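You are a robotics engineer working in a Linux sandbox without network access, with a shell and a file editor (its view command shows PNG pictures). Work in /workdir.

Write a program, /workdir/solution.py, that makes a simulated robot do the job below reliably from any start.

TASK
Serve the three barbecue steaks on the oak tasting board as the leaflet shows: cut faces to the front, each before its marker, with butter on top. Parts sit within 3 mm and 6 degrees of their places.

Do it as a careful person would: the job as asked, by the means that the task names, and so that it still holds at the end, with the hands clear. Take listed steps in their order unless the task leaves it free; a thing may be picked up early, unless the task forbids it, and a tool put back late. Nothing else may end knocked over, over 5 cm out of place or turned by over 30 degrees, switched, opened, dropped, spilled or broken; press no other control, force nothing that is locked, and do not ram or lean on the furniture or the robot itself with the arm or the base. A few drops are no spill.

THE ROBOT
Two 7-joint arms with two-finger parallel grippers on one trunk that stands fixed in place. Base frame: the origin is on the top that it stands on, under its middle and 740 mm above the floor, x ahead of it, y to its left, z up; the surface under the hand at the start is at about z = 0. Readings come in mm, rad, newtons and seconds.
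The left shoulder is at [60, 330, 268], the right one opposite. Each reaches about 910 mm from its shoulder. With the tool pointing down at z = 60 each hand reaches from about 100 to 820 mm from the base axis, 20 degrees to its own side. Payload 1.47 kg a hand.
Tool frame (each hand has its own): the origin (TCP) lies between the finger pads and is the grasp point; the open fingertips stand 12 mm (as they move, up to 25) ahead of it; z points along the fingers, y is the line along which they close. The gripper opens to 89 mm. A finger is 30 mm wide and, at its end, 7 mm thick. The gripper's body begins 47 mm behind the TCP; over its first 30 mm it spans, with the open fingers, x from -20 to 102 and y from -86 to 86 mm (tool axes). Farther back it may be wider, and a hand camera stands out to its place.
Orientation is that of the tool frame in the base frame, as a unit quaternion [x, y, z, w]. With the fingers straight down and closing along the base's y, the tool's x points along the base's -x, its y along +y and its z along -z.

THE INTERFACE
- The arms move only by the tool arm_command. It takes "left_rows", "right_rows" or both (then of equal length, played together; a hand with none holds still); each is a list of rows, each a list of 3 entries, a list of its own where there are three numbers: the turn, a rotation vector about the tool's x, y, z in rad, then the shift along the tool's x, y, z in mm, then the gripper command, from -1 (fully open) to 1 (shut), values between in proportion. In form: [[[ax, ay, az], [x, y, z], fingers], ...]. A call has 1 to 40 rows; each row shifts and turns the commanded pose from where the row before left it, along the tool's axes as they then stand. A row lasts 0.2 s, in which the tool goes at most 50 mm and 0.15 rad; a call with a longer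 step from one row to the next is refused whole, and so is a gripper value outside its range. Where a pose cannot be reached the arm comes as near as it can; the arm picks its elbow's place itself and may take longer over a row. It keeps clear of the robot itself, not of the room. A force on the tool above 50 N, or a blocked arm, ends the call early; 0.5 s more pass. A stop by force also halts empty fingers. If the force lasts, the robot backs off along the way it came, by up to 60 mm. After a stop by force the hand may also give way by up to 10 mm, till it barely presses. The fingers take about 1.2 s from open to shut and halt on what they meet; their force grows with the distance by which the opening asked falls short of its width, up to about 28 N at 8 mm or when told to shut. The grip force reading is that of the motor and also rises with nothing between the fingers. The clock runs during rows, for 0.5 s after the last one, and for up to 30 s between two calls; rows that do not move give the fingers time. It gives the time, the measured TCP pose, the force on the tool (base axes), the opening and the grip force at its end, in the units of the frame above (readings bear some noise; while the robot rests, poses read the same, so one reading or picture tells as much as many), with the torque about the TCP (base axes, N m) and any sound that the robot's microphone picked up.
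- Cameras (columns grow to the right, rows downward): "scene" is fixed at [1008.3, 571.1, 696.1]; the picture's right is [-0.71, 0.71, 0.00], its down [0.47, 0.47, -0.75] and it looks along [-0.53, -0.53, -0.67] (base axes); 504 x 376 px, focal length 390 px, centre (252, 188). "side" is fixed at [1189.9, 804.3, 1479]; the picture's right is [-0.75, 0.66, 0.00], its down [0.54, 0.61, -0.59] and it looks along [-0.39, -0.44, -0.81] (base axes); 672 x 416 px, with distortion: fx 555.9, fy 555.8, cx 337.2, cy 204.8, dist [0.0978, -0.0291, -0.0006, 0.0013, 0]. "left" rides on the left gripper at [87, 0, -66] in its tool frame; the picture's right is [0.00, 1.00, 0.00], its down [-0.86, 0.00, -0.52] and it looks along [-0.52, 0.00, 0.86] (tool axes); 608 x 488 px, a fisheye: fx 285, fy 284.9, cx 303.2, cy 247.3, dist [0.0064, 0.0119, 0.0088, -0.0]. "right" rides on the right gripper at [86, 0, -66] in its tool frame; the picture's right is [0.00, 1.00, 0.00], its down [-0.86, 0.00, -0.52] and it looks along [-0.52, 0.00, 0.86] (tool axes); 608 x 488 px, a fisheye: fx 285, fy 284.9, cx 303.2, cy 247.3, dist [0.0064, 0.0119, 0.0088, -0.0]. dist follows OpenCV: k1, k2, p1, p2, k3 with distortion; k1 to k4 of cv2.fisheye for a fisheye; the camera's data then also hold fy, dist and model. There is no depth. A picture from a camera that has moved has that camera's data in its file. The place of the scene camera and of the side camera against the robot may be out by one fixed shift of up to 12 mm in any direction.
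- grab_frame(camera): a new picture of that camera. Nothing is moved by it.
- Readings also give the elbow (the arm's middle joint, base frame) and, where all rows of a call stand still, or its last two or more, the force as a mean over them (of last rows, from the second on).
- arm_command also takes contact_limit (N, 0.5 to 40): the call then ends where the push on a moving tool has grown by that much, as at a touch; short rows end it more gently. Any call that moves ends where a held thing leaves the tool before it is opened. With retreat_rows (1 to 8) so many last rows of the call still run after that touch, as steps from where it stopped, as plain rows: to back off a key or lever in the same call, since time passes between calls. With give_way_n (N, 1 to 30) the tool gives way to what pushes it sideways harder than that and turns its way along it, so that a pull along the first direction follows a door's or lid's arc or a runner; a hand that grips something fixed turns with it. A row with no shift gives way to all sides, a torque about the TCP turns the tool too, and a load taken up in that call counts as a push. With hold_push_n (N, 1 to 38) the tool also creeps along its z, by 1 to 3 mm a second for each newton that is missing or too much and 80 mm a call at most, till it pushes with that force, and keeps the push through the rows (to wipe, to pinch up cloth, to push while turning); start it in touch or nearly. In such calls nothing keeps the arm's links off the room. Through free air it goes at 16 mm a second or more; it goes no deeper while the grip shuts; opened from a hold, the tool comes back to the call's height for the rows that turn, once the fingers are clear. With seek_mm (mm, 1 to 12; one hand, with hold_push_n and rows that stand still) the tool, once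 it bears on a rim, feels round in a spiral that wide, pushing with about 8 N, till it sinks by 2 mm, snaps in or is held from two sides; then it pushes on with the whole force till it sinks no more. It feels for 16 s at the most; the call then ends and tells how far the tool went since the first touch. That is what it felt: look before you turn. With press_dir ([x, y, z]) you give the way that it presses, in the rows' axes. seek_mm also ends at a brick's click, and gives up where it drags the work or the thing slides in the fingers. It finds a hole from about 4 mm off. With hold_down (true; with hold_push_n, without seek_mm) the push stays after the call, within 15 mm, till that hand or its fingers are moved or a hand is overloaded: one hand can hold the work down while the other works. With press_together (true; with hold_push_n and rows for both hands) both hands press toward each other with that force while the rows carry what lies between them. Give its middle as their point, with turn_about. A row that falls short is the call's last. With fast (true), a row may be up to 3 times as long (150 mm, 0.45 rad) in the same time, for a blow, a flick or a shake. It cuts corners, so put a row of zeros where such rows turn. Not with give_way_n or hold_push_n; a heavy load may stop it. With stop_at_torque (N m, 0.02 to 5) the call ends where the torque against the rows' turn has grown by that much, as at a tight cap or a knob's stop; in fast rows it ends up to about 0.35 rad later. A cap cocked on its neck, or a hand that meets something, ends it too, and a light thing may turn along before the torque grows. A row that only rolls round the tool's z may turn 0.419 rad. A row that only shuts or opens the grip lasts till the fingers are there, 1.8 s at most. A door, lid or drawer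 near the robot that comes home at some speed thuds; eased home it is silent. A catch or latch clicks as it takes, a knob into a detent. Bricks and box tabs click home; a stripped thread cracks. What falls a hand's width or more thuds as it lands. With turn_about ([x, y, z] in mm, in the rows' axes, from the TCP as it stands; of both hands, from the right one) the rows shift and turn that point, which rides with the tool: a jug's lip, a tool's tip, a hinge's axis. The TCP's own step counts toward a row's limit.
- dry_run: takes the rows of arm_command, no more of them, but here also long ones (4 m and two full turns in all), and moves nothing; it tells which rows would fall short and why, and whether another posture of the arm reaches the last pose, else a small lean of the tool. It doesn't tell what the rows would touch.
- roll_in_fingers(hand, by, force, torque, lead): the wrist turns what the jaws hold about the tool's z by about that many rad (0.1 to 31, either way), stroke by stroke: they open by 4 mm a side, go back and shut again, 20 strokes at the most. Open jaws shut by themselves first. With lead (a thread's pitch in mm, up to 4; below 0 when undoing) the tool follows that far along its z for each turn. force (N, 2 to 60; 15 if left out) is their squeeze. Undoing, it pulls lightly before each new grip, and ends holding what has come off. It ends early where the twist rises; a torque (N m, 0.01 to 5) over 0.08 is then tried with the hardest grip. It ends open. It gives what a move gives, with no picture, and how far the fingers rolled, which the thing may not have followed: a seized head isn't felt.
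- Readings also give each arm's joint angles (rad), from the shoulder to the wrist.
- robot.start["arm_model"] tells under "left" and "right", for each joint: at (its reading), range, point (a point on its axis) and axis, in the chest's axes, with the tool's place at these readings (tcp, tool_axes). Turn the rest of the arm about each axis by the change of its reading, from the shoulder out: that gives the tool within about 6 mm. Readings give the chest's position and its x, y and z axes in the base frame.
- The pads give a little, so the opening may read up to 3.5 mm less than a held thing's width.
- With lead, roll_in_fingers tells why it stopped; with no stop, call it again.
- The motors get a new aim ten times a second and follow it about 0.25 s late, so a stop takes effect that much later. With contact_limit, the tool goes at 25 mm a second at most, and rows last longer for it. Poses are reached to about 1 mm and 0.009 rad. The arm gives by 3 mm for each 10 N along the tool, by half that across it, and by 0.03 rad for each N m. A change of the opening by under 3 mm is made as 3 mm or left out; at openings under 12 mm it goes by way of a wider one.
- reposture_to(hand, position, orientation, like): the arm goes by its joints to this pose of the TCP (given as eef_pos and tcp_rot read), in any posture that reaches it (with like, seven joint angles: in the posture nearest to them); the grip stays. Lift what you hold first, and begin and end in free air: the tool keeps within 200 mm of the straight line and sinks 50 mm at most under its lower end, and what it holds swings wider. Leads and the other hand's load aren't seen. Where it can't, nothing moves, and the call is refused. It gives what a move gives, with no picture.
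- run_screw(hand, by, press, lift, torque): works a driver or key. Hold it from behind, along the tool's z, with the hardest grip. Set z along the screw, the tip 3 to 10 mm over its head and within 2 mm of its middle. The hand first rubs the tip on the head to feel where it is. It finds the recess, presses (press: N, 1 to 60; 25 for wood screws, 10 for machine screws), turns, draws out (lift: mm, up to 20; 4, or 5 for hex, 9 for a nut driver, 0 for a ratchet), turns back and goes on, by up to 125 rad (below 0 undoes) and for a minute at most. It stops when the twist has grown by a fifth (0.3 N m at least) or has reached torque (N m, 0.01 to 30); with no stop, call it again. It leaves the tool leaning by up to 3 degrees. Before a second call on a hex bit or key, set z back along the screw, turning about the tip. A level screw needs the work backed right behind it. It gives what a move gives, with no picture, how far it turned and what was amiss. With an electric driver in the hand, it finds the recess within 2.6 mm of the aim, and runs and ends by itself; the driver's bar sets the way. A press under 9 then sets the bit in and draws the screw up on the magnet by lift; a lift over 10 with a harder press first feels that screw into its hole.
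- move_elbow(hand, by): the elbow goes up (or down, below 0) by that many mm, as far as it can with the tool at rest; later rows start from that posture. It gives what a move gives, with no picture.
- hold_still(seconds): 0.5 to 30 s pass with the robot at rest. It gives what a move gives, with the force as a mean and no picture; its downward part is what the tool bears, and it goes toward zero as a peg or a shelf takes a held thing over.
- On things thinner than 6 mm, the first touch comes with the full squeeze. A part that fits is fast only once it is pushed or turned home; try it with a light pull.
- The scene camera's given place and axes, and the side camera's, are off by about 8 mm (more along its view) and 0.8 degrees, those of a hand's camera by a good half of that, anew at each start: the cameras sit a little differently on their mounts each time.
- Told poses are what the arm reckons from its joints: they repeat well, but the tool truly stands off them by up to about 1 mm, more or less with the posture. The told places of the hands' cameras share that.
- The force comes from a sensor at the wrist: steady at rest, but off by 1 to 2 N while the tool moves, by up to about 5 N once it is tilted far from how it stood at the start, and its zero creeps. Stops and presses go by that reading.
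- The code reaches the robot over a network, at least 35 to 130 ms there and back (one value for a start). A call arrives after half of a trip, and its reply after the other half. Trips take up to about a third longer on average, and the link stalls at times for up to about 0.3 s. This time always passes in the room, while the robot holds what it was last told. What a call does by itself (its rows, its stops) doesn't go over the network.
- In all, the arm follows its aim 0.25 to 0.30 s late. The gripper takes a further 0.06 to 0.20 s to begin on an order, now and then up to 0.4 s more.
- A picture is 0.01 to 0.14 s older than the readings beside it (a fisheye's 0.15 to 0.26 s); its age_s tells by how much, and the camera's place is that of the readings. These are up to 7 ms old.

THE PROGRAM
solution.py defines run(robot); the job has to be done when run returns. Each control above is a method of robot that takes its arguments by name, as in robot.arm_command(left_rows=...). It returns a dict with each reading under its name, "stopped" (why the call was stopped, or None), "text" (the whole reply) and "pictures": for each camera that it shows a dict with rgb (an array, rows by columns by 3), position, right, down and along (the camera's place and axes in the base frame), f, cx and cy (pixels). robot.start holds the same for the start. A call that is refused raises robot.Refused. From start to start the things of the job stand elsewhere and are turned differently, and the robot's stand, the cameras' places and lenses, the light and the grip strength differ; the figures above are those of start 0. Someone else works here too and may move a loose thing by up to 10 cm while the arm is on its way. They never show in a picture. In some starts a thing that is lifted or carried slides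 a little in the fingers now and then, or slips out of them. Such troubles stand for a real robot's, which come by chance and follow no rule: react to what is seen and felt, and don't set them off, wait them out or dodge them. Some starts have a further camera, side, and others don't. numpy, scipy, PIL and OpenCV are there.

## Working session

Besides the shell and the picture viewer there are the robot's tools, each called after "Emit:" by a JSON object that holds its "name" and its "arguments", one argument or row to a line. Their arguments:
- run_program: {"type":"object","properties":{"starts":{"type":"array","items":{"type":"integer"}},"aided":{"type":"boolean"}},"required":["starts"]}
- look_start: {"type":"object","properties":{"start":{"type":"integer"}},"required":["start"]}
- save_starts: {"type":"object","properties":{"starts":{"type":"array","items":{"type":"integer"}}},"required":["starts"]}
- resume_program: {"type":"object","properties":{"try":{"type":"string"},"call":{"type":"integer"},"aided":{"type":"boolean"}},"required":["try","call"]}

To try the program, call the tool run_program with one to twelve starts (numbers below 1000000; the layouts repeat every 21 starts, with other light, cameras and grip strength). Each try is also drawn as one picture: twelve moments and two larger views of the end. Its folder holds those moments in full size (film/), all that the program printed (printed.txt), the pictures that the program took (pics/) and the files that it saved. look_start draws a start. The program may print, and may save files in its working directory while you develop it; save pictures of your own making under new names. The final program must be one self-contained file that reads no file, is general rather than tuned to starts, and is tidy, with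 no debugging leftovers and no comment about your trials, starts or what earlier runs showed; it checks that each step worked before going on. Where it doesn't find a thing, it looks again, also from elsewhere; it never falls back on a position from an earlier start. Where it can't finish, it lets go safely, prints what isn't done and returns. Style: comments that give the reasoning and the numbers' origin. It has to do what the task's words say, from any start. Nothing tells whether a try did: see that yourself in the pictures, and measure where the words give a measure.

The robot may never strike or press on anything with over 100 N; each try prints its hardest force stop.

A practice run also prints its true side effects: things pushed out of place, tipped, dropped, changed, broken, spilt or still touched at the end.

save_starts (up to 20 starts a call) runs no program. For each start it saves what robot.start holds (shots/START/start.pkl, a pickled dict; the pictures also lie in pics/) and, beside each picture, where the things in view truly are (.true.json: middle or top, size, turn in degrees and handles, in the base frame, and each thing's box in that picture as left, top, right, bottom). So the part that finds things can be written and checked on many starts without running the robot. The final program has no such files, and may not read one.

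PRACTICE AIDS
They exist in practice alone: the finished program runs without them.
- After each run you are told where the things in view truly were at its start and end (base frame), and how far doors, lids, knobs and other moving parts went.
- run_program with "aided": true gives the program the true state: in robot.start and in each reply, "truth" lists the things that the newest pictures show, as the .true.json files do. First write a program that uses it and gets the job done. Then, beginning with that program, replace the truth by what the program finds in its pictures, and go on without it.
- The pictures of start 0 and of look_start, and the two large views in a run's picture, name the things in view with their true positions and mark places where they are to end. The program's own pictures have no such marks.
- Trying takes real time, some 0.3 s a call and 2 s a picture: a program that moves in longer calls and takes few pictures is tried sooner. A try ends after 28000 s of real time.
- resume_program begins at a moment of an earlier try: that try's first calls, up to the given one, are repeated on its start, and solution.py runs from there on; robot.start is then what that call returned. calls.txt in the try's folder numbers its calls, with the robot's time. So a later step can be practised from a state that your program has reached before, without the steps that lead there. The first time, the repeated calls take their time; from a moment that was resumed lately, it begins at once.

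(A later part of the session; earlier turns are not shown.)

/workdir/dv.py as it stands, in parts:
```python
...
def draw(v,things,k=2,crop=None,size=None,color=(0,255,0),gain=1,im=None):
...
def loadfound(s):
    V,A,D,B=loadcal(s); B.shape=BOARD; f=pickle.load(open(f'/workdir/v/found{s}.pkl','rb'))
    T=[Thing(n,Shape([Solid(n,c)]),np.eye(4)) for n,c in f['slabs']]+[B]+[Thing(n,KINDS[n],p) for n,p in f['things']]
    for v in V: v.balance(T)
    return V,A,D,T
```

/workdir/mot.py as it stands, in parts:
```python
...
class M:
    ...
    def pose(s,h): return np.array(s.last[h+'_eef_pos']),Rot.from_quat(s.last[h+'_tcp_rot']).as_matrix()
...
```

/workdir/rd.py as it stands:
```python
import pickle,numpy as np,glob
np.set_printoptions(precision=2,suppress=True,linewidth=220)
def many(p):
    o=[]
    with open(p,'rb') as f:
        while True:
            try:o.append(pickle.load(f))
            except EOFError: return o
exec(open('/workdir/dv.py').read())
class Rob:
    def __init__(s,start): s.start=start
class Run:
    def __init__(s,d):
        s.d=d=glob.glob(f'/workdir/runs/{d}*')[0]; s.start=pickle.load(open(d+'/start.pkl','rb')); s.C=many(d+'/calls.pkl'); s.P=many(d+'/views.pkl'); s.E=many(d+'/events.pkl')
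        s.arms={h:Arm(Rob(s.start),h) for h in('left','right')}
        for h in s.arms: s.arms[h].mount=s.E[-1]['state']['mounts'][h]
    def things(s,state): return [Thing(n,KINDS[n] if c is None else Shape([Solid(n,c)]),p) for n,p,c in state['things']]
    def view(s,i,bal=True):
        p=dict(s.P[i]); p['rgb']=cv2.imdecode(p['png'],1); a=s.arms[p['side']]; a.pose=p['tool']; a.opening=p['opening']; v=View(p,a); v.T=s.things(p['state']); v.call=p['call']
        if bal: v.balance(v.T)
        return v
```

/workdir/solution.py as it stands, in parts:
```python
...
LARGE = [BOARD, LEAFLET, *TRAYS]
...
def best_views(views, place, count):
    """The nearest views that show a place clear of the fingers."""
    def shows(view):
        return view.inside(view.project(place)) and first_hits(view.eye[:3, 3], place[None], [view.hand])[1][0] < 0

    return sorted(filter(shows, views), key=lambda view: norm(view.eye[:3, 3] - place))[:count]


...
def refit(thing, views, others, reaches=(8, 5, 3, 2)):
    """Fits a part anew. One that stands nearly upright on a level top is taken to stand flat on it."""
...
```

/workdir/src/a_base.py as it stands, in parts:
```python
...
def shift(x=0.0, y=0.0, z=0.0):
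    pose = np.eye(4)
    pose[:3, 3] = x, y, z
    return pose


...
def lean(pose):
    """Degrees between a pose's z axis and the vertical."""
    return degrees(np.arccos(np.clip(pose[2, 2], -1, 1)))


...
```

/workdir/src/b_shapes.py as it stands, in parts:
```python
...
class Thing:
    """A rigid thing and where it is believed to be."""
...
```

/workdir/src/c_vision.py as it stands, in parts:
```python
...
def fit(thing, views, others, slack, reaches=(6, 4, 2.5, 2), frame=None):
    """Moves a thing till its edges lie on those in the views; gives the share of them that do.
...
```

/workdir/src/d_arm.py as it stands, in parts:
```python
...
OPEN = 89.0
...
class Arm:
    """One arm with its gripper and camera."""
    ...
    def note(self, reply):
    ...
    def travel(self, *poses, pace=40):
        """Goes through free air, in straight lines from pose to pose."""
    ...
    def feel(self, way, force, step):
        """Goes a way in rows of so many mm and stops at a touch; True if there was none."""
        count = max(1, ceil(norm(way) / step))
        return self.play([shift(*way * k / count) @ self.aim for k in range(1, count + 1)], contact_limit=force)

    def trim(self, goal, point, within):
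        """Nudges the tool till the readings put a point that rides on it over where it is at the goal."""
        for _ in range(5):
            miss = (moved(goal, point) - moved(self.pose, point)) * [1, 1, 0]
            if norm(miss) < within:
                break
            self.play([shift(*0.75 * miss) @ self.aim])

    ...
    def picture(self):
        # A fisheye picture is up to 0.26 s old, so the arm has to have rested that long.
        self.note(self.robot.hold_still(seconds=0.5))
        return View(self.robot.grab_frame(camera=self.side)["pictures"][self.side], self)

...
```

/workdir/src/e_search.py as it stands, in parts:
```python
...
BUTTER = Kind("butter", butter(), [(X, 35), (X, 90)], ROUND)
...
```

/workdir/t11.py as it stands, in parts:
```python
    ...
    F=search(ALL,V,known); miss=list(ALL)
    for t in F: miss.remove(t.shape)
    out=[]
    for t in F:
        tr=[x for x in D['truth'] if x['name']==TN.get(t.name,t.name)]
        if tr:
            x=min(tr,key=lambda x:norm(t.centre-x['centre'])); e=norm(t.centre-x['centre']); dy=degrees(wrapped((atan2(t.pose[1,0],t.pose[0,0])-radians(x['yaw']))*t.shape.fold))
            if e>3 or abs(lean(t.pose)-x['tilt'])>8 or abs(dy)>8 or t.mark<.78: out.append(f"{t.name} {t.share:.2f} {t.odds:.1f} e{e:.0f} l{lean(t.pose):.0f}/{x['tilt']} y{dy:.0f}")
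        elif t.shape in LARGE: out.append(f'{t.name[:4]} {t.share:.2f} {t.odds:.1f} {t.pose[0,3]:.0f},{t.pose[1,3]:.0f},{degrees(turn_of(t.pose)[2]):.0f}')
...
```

```bash
cd /workdir; cp solution.py v/solution_011.py; python - <<'E'
s=open('t11.py').read()
s=s.replace("    out=[]\n","    out=[]\n    for t in F:\n        near=best_views(V,t.centre,5)\n        t.share=refit(t,near,known+F,(3,2,2)) if t.shape not in LARGE else fit(t,near,known+F,(3,3,.3,.1,.1,1),(2,))\n")
s=s.replace(" or t.mark<.78","").replace("{t.odds:.1f} ","")
open('t11.py','w').write(s)
E
cat src/a_base.py src/a_colours.py src/b_shapes.py src/c_vision.py src/d_arm.py > solution.py; cat >> solution.py <<'E'
def run(robot):
    arm=min((Arm(robot,s) for s in('left','right')),key=lambda a:a.opening); arm.asked=arm.opening-8; g=1-2*arm.asked/OPEN
    p0=arm.pose; zero=[[0,0,0],[0,0,0],g]
    def show(tag,r=None): print(tag,(arm.pose[:3,3]-p0[:3,3]).round(1),arm.force,arm.opening,*([r['time_s'],[l[:230] for l in r['text'].splitlines()[20:]]] if r else []))
    def seek(n,mm):
        r=robot.arm_command(**{arm.side+'_rows':[zero]*3},hold_push_n=n,seek_mm=mm); arm.note(r); arm.aim=arm.pose; arm.readings=1; show('seek',r)
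    seek(8,4)
    p0=arm.pose
    for off in((0,0),(2,0),(0,-3),(-3,2)):
        arm.travel(shift(z=26)@shift(*(p0[:2,3]-arm.aim[:2,3]),p0[2,3]-arm.aim[2,3])@arm.aim,pace=5) if off==(0,0) else arm.travel(shift(z=p0[2,3]+26-arm.aim[2,3])@arm.aim,pace=5)
        goal=shift(*off,26)@p0; arm.travel(goal,pace=5); arm.trim(goal,np.zeros(3),.25)
        arm.feel(-30*Z,3,1.5); show(f'feel {off}')
        seek(8,4)
E
(OMP_NUM_THREADS=1 python t11.py $(seq 0 20) > v/t11_a.txt 2>&1 &)
```

```text
(no output)
```

Emit:
{"name": "resume_program", "arguments": {
  "try": "011_start0",
  "call": 98
}}

```text
start 0: the program ran to its end; ended at 295 s after 37 calls; force stops 0; side effects: taste dish1 is still touched; picture: runs/012_start0/film.png
truly, at the start (base frame, mm): oak tasting board middle [495.0, 10.0, 11.0], turned 88.0 degrees; cast iron dish middle [565.0, -464.0, 15.0], turned 27.0 degrees; rare steak middle [550.0, 320.0, 24.0], turned 90.0 degrees; herb butter round middle [661.0, 227.0, 16.0], turned 126.0 degrees; rare marker middle [415.0, -240.0, 43.0], turned 90.0 degrees; barbecue sauce dip middle [610.0, -346.0, 25.0], turned -172.0 degrees; cast iron dish middle [512.0, -320.0, 18.0], turned 90.0 degrees; medium steak middle [550.0, 400.0, 24.0], turned 90.0 degrees; herb butter round middle [483.0, 254.0, 16.0], turned 158.0 degrees; medium marker middle [415.0, -400.0, 43.0], turned 90.0 degrees; chili flakes dip middle [625.0, -240.0, 25.0], turned 90.0 degrees; cast iron dish middle [512.0, -240.0, 18.0], turned 90.0 degrees; well done steak middle [550.0, 240.0, 24.0], turned 90.0 degrees; herb butter round middle [690.0, 384.0, 11.0], turned -109.0 degrees; well done marker middle [415.0, -320.0, 43.0], turned 90.0 degrees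; horseradish dip middle [658.0, -419.0, 25.0], turned 63.0 degrees
truly, at the end (base frame, mm): oak tasting board middle [483.0, 3.0, 11.0], turned 89.0 degrees; cast iron dish middle [469.0, -119.0, 24.0], turned 89.0 degrees; rare steak middle [550.0, 320.0, 24.0], turned 90.0 degrees; herb butter round middle [661.0, 227.0, 16.0], turned 126.0 degrees; rare marker middle [415.0, -240.0, 43.0], turned 90.0 degrees; barbecue sauce dip middle [610.0, -346.0, 25.0], turned -172.0 degrees; cast iron dish middle [479.0, -31.0, 31.0], turned 89.0 degrees; medium steak middle [550.0, 400.0, 24.0], turned 90.0 degrees; herb butter round middle [483.0, 254.0, 16.0], turned 158.0 degrees; medium marker middle [415.0, -400.0, 43.0], turned 90.0 degrees; chili flakes dip middle [625.0, -240.0, 25.0], turned 90.0 degrees; cast iron dish middle [512.0, -240.0, 18.0], turned 90.0 degrees; well done steak middle [550.0, 240.0, 24.0], turned 90.0 degrees; herb butter round middle [690.0, 384.0, 11.0], turned -109.0 degrees; well done marker middle [415.0, -320.0, 43.0], turned 90.0 degrees; horseradish dip middle [658.0, -419.0, 25.0], turned 63.0 degrees
seek [-0.8 -0.4 -5.7] [ 0.1  0.5 -1.7] 58.0 187.2 ['the right tool went since the first touch: [-0.9, -0.8, -5.0]', 'chest position: [-0.1, 0.0, 268.0]', 'chest axes: [[1.0, 0.0, 0.0], [0.0, 1.0, 0.0], [0.0, 0.0, 1.0]]', 'stopped in row 3 (right hand): it sank and bears again, or is held from two sides; the commanded pose is now the measured one']
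feel (0, 0) [-0.4 -0.1  0. ] [ 0.7  0.4 -2.3] 58.0
seek [-8.1 -5.9 -0.4] [ 8.1 -5.2  8.2] 58.0 212.2 ['the right tool went since the first touch: [-7.9, -6.0, -0.2]', 'chest position: [-0.1, 0.0, 268.0]', 'chest axes: [[1.0, 0.0, 0.0001], [0.0, 1.0, 0.0], [-0.0001, 0.0, 1.0]]']
feel (2, 0) [ 2.1 -0.1  6.7] [-0.2 -0.1 -1.3] 58.0
seek [4.7 2.9 2.2] [-2.8  7.   4.6] 58.0 240.4 ['the right tool went since the first touch: [2.0, 2.6, -4.3]', 'chest position: [-0.1, 0.0, 268.0]', 'chest axes: [[1.0, 0.0, 0.0001], [0.0, 1.0, 0.0], [-0.0001, 0.0, 1.0]]']
feel (0, -3) [-0.5 -3.8  9.3] [ 0.   0.  -1.9] 58.0
seek [ 5.5 -4.3  0.7] [0.2 4.6 5. ] 58.0 267.6 ['the right tool went since the first touch: [5.4, -0.8, -7.4]', 'chest position: [-0.1, 0.0, 268.0]', 'chest axes: [[1.0, 0.0, 0.0001], [0.0, 1.0, 0.0], [-0.0001, 0.0, 1.0]]']
feel (-3, 2) [-3.5  1.8  8. ] [ 0.2  0.  -1.7] 58.0
seek [-2.5  1.2  3. ] [ 0.8 -2.8  6.4] 58.0 295.3 ['the right tool went since the first touch: [0.1, -0.5, -3.8]', 'chest position: [-0.1, 0.0, 268.0]', 'chest axes: [[1.0, 0.0, 0.0001], [0.0, 1.0, 0.0], [-0.0001, 0.0, 1.0]]']
```

```bash
cd /workdir; cat src/a_base.py src/a_colours.py src/b_shapes.py src/c_vision.py src/d_arm.py > solution.py; cat >> solution.py <<'E'
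def run(robot):
    arm=min((Arm(robot,s) for s in('left','right')),key=lambda a:a.opening); arm.asked=arm.opening-8; g=1-2*arm.asked/OPEN
    p0=arm.pose; zero=[[0,0,0],[0,0,0],g]; ims=[]
    def show(tag,r=None):
        print(tag,(arm.pose[:3,3]-p0[:3,3]).round(1),arm.force,arm.moment,arm.opening,*([r['time_s'],[l[:130] for l in r['text'].splitlines()[20:] if 'chest' not in l]] if r else []))
        ims.append(cv2.resize(arm.picture().rgb[160:360,240:370],None,fx=2,fy=2,interpolation=cv2.INTER_CUBIC))
    def seek(n,mm):
        r=robot.arm_command(**{arm.side+'_rows':[zero]*3},hold_push_n=n,seek_mm=mm); arm.note(r); arm.aim=arm.pose; arm.readings=1; show('seek',r)
    show('at')
    arm.feel(-30*Z,6,1.5); show('press')
    if arm.pose[2,3]>p0[2,3]-4: seek(6,7)
    p0=arm.pose
    for off in((1.5,0),(0,-3),(-3,2)):
        arm.travel(shift(z=p0[2,3]+30-arm.aim[2,3])@arm.aim,pace=5)
        goal=shift(*off,30)@p0; arm.travel(goal,pace=5); arm.trim(goal,np.zeros(3),.25)
        arm.feel(-34*Z,3,1.5); show(f'feel {off}')
        if arm.pose[2,3]>p0[2,3]+4: arm.feel(-30*Z,6,1.5); show('press')
        if arm.pose[2,3]>p0[2,3]+4: seek(6,5)
    cv2.imwrite('seek.png',np.hstack(ims)[...,::-1])
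E
cat v/t11_a.txt
```

```text
0 44s 3 MISS [] leaf 0.52 277,14,85 | pine 0.73 530,-320,90 | whit 0.71 531,320,90 | bottle 0.49 348,173 l0 | mill 0.53 358,385 l0 | brush 0.52 425,399 l0
1 45s 3 MISS [] leaf 0.77 283,19,87 | pine 0.70 533,-327,90 | whit 0.81 530,321,90 | bottle 0.49 338,263 l0 | mill 0.67 458,306 l0 | brush 0.69 425,401 l0
2 44s 3 MISS [] leaf 0.75 275,-3,90 | pine 0.67 534,-323,86 | whit 0.79 535,320,93 | bottle 0.49 301,285 l0 | mill 0.66 462,302 l0 | brush 0.63 425,394 l0
3 47s 3 MISS [] leaf 0.59 305,-42,87 | pine 0.81 530,-320,90 | whit 0.72 542,320,92 | bottle 0.41 418,222 l0 | mill 0.58 650,415 l0 | brush 0.63 434,395 l0
```

Emit:
{"name": "resume_program", "arguments": {
  "try": "011_start0",
  "call": 563
}}

```text
start 0: the program ran to its end; ended at 849 s after 26 calls; force stops 2, the hardest at 75 N; side effects: taste brush is still touched; picture: runs/013_start0/film.png
truly, at the start (base frame, mm): oak tasting board middle [495.0, 10.0, 11.0], turned 88.0 degrees; cast iron dish middle [565.0, -464.0, 15.0], turned 27.0 degrees; rare steak middle [550.0, 320.0, 24.0], turned 90.0 degrees; herb butter round middle [661.0, 227.0, 16.0], turned 126.0 degrees; rare marker middle [415.0, -240.0, 43.0], turned 90.0 degrees; barbecue sauce dip middle [610.0, -346.0, 25.0], turned -172.0 degrees; cast iron dish middle [512.0, -320.0, 18.0], turned 90.0 degrees; medium steak middle [550.0, 400.0, 24.0], turned 90.0 degrees; herb butter round middle [483.0, 254.0, 16.0], turned 158.0 degrees; medium marker middle [415.0, -400.0, 43.0], turned 90.0 degrees; chili flakes dip middle [625.0, -240.0, 25.0], turned 90.0 degrees; cast iron dish middle [512.0, -240.0, 18.0], turned 90.0 degrees; well done steak middle [550.0, 240.0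, 24.0], turned 90.0 degrees; herb butter round middle [690.0, 384.0, 11.0], turned -109.0 degrees; well done marker middle [415.0, -320.0, 43.0], turned 90.0 degrees; horseradish dip middle [658.0, -419.0, 25.0], turned 63.0 degrees
truly, at the end (base frame, mm): oak tasting board middle [495.0, 10.0, 11.0], turned 88.0 degrees; cast iron dish middle [479.0, -112.0, 24.0], turned 88.0 degrees; rare steak middle [551.0, 319.0, 24.0], turned 91.0 degrees; herb butter round middle [477.0, -31.0, 55.0], turned 87.0 degrees; rare marker middle [415.0, -240.0, 43.0], turned 90.0 degrees; barbecue sauce dip middle [610.0, -346.0, 25.0], turned -172.0 degrees; cast iron dish middle [482.0, -32.0, 24.0], turned 88.0 degrees; medium steak middle [482.0, -32.0, 34.0], turned 88.0 degrees; herb butter round middle [475.0, -113.0, 26.0], turned 124.0 degrees; medium marker middle [415.0, -400.0, 43.0], turned 90.0 degrees; chili flakes dip middle [625.0, -240.0, 25.0], turned 90.0 degrees; cast iron dish middle [485.0, 48.0, 24.0], turned 88.0 degrees; well done steak middle [485.0, 47.0, 34.0], turned 88.0 degrees; herb butter round middle [690.0, 384.0, 11.0], turned -109.0 degrees; well done marker middle [415.0, -320.0, 43.0], turned 90.0 degrees; horseradish dip middle [658.0, -419.0, 25.0], turned 63.0 degrees
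at [0. 0. 0.] [0.1 0.  1. ] [ 0.01 -0.03  0.  ] 22.9
press [ 0.3  0.  -0.5] [-0.1  0.3  0.9] [ 0.02 -0.04  0.  ] 22.4
seek [ 0.   4.4 -4.2] [1.  0.  6.2] [ 0.   -0.01  0.  ] 22.4 817.9 ['the left tool went since the first touch: [-1.0, 4.8, -3.3]', 'hardest press of base, trunk or arm so far: 58 N', 'stops so far: 13, the hardest at 75 N']
feel (1.5, 0) [ 1.8 -0.8 -0.4] [-0.2  0.   1. ] [ 0.01 -0.06  0.  ] 22.4
feel (0, -3) [ 0.4 -2.8 -0.8] [0.1 0.4 0.8] [-0.06 -0.03  0.01] 22.4
feel (-3, 2) [-2.7  1.4 -1. ] [0.1 0.  0.9] [ 0.   -0.02  0.01] 22.4
```

```bash
cd /workdir; ls runs/013_start0; sed -n '146,153p' runs/013_start0/calls.txt; cat v/t11_a.txt | tail -n +5; cp runs/013_start0/seek.png v/seek1.png
```

```text
calls.txt
film
film.png
pics
printed.txt
seek.png
solution.py
146 246.1 s arm_command
147 246.9 s arm_command
148 248.6 s arm_command
149 250.3 s arm_command
150 255.6 s arm_command
151 256.7 s hold_still
152 256.7 s grab_frame
153 258.0 s arm_command
4 45s 3 MISS [] leaf 0.75 287,25,89 | pine 0.77 530,-320,90 | whit 0.81 531,320,90 | bottle 0.43 342,220 l0 | mill 0.67 295,367 l92 | brush 0.70 425,400 l0
5 43s 3 MISS [] leaf 0.63 298,-56,93 | pine 0.60 539,-419,91 | whit 0.73 530,220,90 | bottle 0.47 361,73 l0 | mill 0.55 462,209 l0 | brush 0.60 425,300 l0 | medium marker 0.51 e6 l2/0 y-3
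6 42s 3 MISS [] leaf 0.67 286,-8,82 | pine 0.77 530,-320,90 | whit 0.76 530,320,90 | bottle 0.46 445,221 l0 | mill 0.61 453,330 l0 | brush 0.58 425,400 l0
7 44s 3 MISS [] leaf 0.46 281,38,87 | pine 0.55 532,-329,90 | whit 0.70 555,309,90 | bottle 0.45 344,278 l0 | mill 0.54 437,315 l0 | brush 0.57 450,390 l0 | rare marker 0.47 e4 l5/0 y1 | medium marker 0.39 e8 l3/0 y-2 | well marker 0.47 e4 l2/0 y-1
8 45s 3 MISS [] leaf 0.66 275,14,99 | pine 0.64 529,-322,90 | whit 0.83 530,320,90 | dish 0.70 e3 l10/9 y-1 | bottle 0.62 312,231 l92 | mill 0.66 458,315 l0 | brush 0.62 425,400 l0 | rare marker 0.51 e3 l1/0 y-0 | well marker 0.50 e4 l3/0 y1 | medium marker 0.37 e4 l1/0 y2
9 42s 3 MISS [] leaf 0.69 291,8,90 | pine 0.77 530,-321,90 | whit 0.71 531,319,90 | bottle 0.39 402,226 l0 | mill 0.54 356,326 l0 | brush 0.67 425,400 l0
10 47s 3 MISS [] leaf 0.65 282,22,87 | pine 0.74 530,-320,90 | whit 0.87 530,320,90 | bottle 0.47 338,189 l0 | mill 0.67 308,320 l92 | brush 0.70 424,400 l0
11 33s 3 MISS [] leaf 0.76 302,-49,89 | pine 0.74 547,-323,87 | whit 0.75 530,319,90 | bottle 0.37 339,219 l0 | mill 0.49 351,400 l0 | brush 0.58 425,399 l0
```

View /workdir/v/seek1.png

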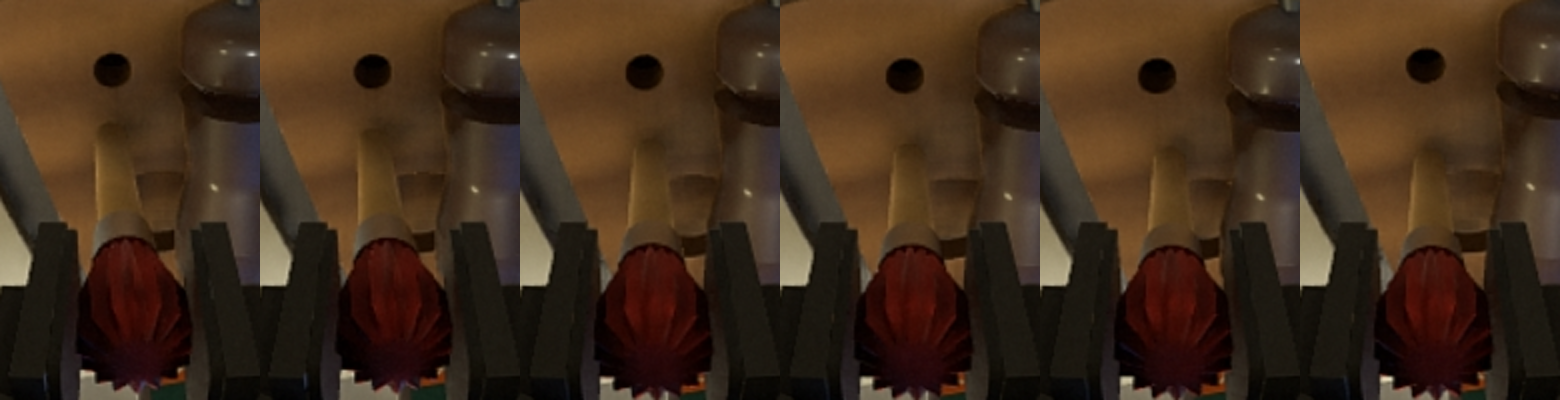

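```bash
cd /workdir; ls runs/013_start0/film runs/013_start0/pics | head -40; cat runs/013_start0/printed.txt | head -5; python - <<'E'
from rd import *
R=Run('011_start0')
for i in range(142,151):
    n,kw,r=R.C[i-1]
    if n=='arm_command': print(i,r['time_s'],len(kw['left_rows']),kw['left_rows'][-1][2],r['left_eef_pos'],r['left_opening'],r['left_finger_force'],r['left_wrist_force'])
E
sed -n '142,151p' runs/011_start0/calls.txt;  sed -n '142,151p' runs/013_start0/calls.txt
```

```text
runs/013_start0/film:
00_183s.png
01_216s.png
02_241s.png
03_284s.png
04_334s.png
05_375s.png
06_439s.png
07_487s.png
08_572s.png
09_671s.png
10_745s.png
11_849s.png

runs/013_start0/pics:
615_left.json
615_left.png
618_left.json
618_left.png
621_left.json
621_left.png
628_left.json
628_left.png
634_left.json
634_left.png
640_left.json
640_left.png
at [0. 0. 0.] [0.1 0.  1. ] [ 0.01 -0.03  0.  ] 22.9
press [ 0.3  0.  -0.5] [-0.1  0.3  0.9] [ 0.02 -0.04  0.  ] 22.4
seek [ 0.   4.4 -4.2] [1.  0.  6.2] [ 0.   -0.01  0.  ] 22.4 817.9 ['the left tool went since the first touch: [-1.0, 4.8, -3.3]', 'hardest press of base, trunk or arm so far: 58 N', 'stops so far: 13, the hardest at 75 N']
feel (1.5, 0) [ 1.8 -0.8 -0.4] [-0.2  0.   1. ] [ 0.01 -0.06  0.  ] 22.4
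feel (0, -3) [ 0.4 -2.8 -0.8] [0.1 0.4 0.8] [-0.06 -0.03  0.01] 22.4
143 242.3 3 -0.2134831460674158 [551.8, 320.0, 87.6] 54.1 0.1 [-0.6, 0.3, 0.1]
144 243.1 1 -0.2134831460674158 [551.1, 319.2, 87.8] 54.1 0.0 [-0.7, 0.0, 0.0]
145 243.9 1 -0.2134831460674158 [550.5, 320.1, 87.7] 54.1 0.0 [-0.4, 0.3, -0.1]
146 246.1 8 -0.2134831460674158 [549.8, 320.4, 48.3] 54.1 0.1 [-0.7, 0.1, 0.2]
147 246.9 1 -0.2134831460674158 [550.6, 319.5, 48.0] 54.1 0.1 [-0.9, 0.2, -0.1]
148 248.6 3 0.06966292134831464 [550.7, 319.5, 48.1] 43.2 5.0 [-0.8, 0.3, 0.4]
149 250.6 7 0.06966292134831464 [550.7, 318.8, 78.3] 43.2 6.3 [-0.8, 0.1, -0.8]
150 255.8 23 0.06966292134831464 [480.5, -112.5, 85.9] 43.2 5.7 [-0.8, -0.1, -0.8]
142 240.8 s grab_frame
143 242.3 s arm_command
144 243.1 s arm_command
145 243.9 s arm_command
146 246.1 s arm_command
147 246.9 s arm_command
148 248.6 s arm_command
149 250.6 s arm_command
150 255.8 s arm_command
151 256.9 s hold_still
142 240.8 s grab_frame
143 242.3 s arm_command
144 243.1 s arm_command
145 243.9 s arm_command
146 246.1 s arm_command
147 246.9 s arm_command
148 248.6 s arm_command
149 250.3 s arm_command
150 255.6 s arm_command
151 256.7 s hold_still
```

```bash
cd /workdir; tail -n +13 v/t11_a.txt | cut -c1-330; cat > t24.py <<'E'
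from rd import *
rows=[]
for s in (6,15,2):
    V,A,D,T=loadfound(s)
    for t in T:
        if t.name=='butter' and lean(t.pose)>25:
            ims=[draw(v,[],4,t,150) for v in best_views(V,t.centre,6)]
            rows.append(np.hstack(ims+[ims[0]*0]*(6-len(ims)))); print(s,t.centre,t.pose[:3,2])
R=Run('011_start0'); ims=[]
for e in R.E:
    if e['tag'] in('inspect','check') and e['thing'][0]=='butter':
        for i in e['views']: ims.append(draw(R.view(i,False),[],4,Thing('b',BUTTER,e['thing'][1]),150))
rows.append(np.hstack(ims[:6]))
cv2.imwrite('v/flecks1.png',np.vstack(rows)[...,::-1])
E
python t24.py
```

```text
12 43s 3 MISS [] leaf 0.77 282,8,88 | pine 0.74 530,-320,90 | whit 0.80 530,320,90 | bottle 0.63 302,327 l91 | mill 0.55 358,409 l0 | brush 0.65 425,400 l0
13 42s 3 MISS [] leaf 0.61 283,18,88 | pine 0.79 529,-320,90 | whit 0.78 530,320,90 | bottle 0.45 396,223 l0 | mill 0.68 304,365 l92 | brush 0.66 425,400 l0
14 43s 3 MISS [] leaf 0.59 283,-31,93 | pine 0.70 480,-270,90 | whit 0.76 480,370,90 | bottle 0.50 411,302 l0 | mill 0.66 241,416 l92 | brush 0.68 375,449 l0
15 43s 3 MISS [] leaf 0.47 255,-22,99 | pine 0.79 530,-320,90 | whit 0.69 517,331,96 | bottle 0.52 301,143 l90 | mill 0.54 404,343 l0 | brush 0.61 404,400 l1
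16 44s 3 MISS [] leaf 0.64 282,-25,93 | pine 0.74 530,-371,90 | whit 0.79 543,261,88 | bottle 0.49 354,202 l0 | mill 0.65 488,296 l0 | brush 0.67 440,345 l0 | horseradish dip 0.54 e1 l31/18 y0
17 45s 3 MISS [] leaf 0.60 294,14,83 | pine 0.69 530,-320,90 | whit 0.76 530,320,90 | bottle 0.63 297,287 l91 | mill 0.55 413,343 l0 | brush 0.61 425,400 l0 | well marker 0.50 e4 l1/0 y-1
18 44s 3 MISS [] leaf 0.66 272,-14,95 | pine 0.76 530,-321,90 | whit 0.79 529,319,90 | butter 0.57 e3 l9/40 y0 | bottle 0.53 459,237 l0 | mill 0.64 300,294 l92 | brush 0.70 424,399 l0
6 [672.23 184.82  12.52] [-0.01 -1.   -0.07]
15 [653.84 209.43  11.93] [-0.1   0.99  0.05]
2 [692.36 330.79  11.24] [-0.4  -0.44  0.8 ]
```

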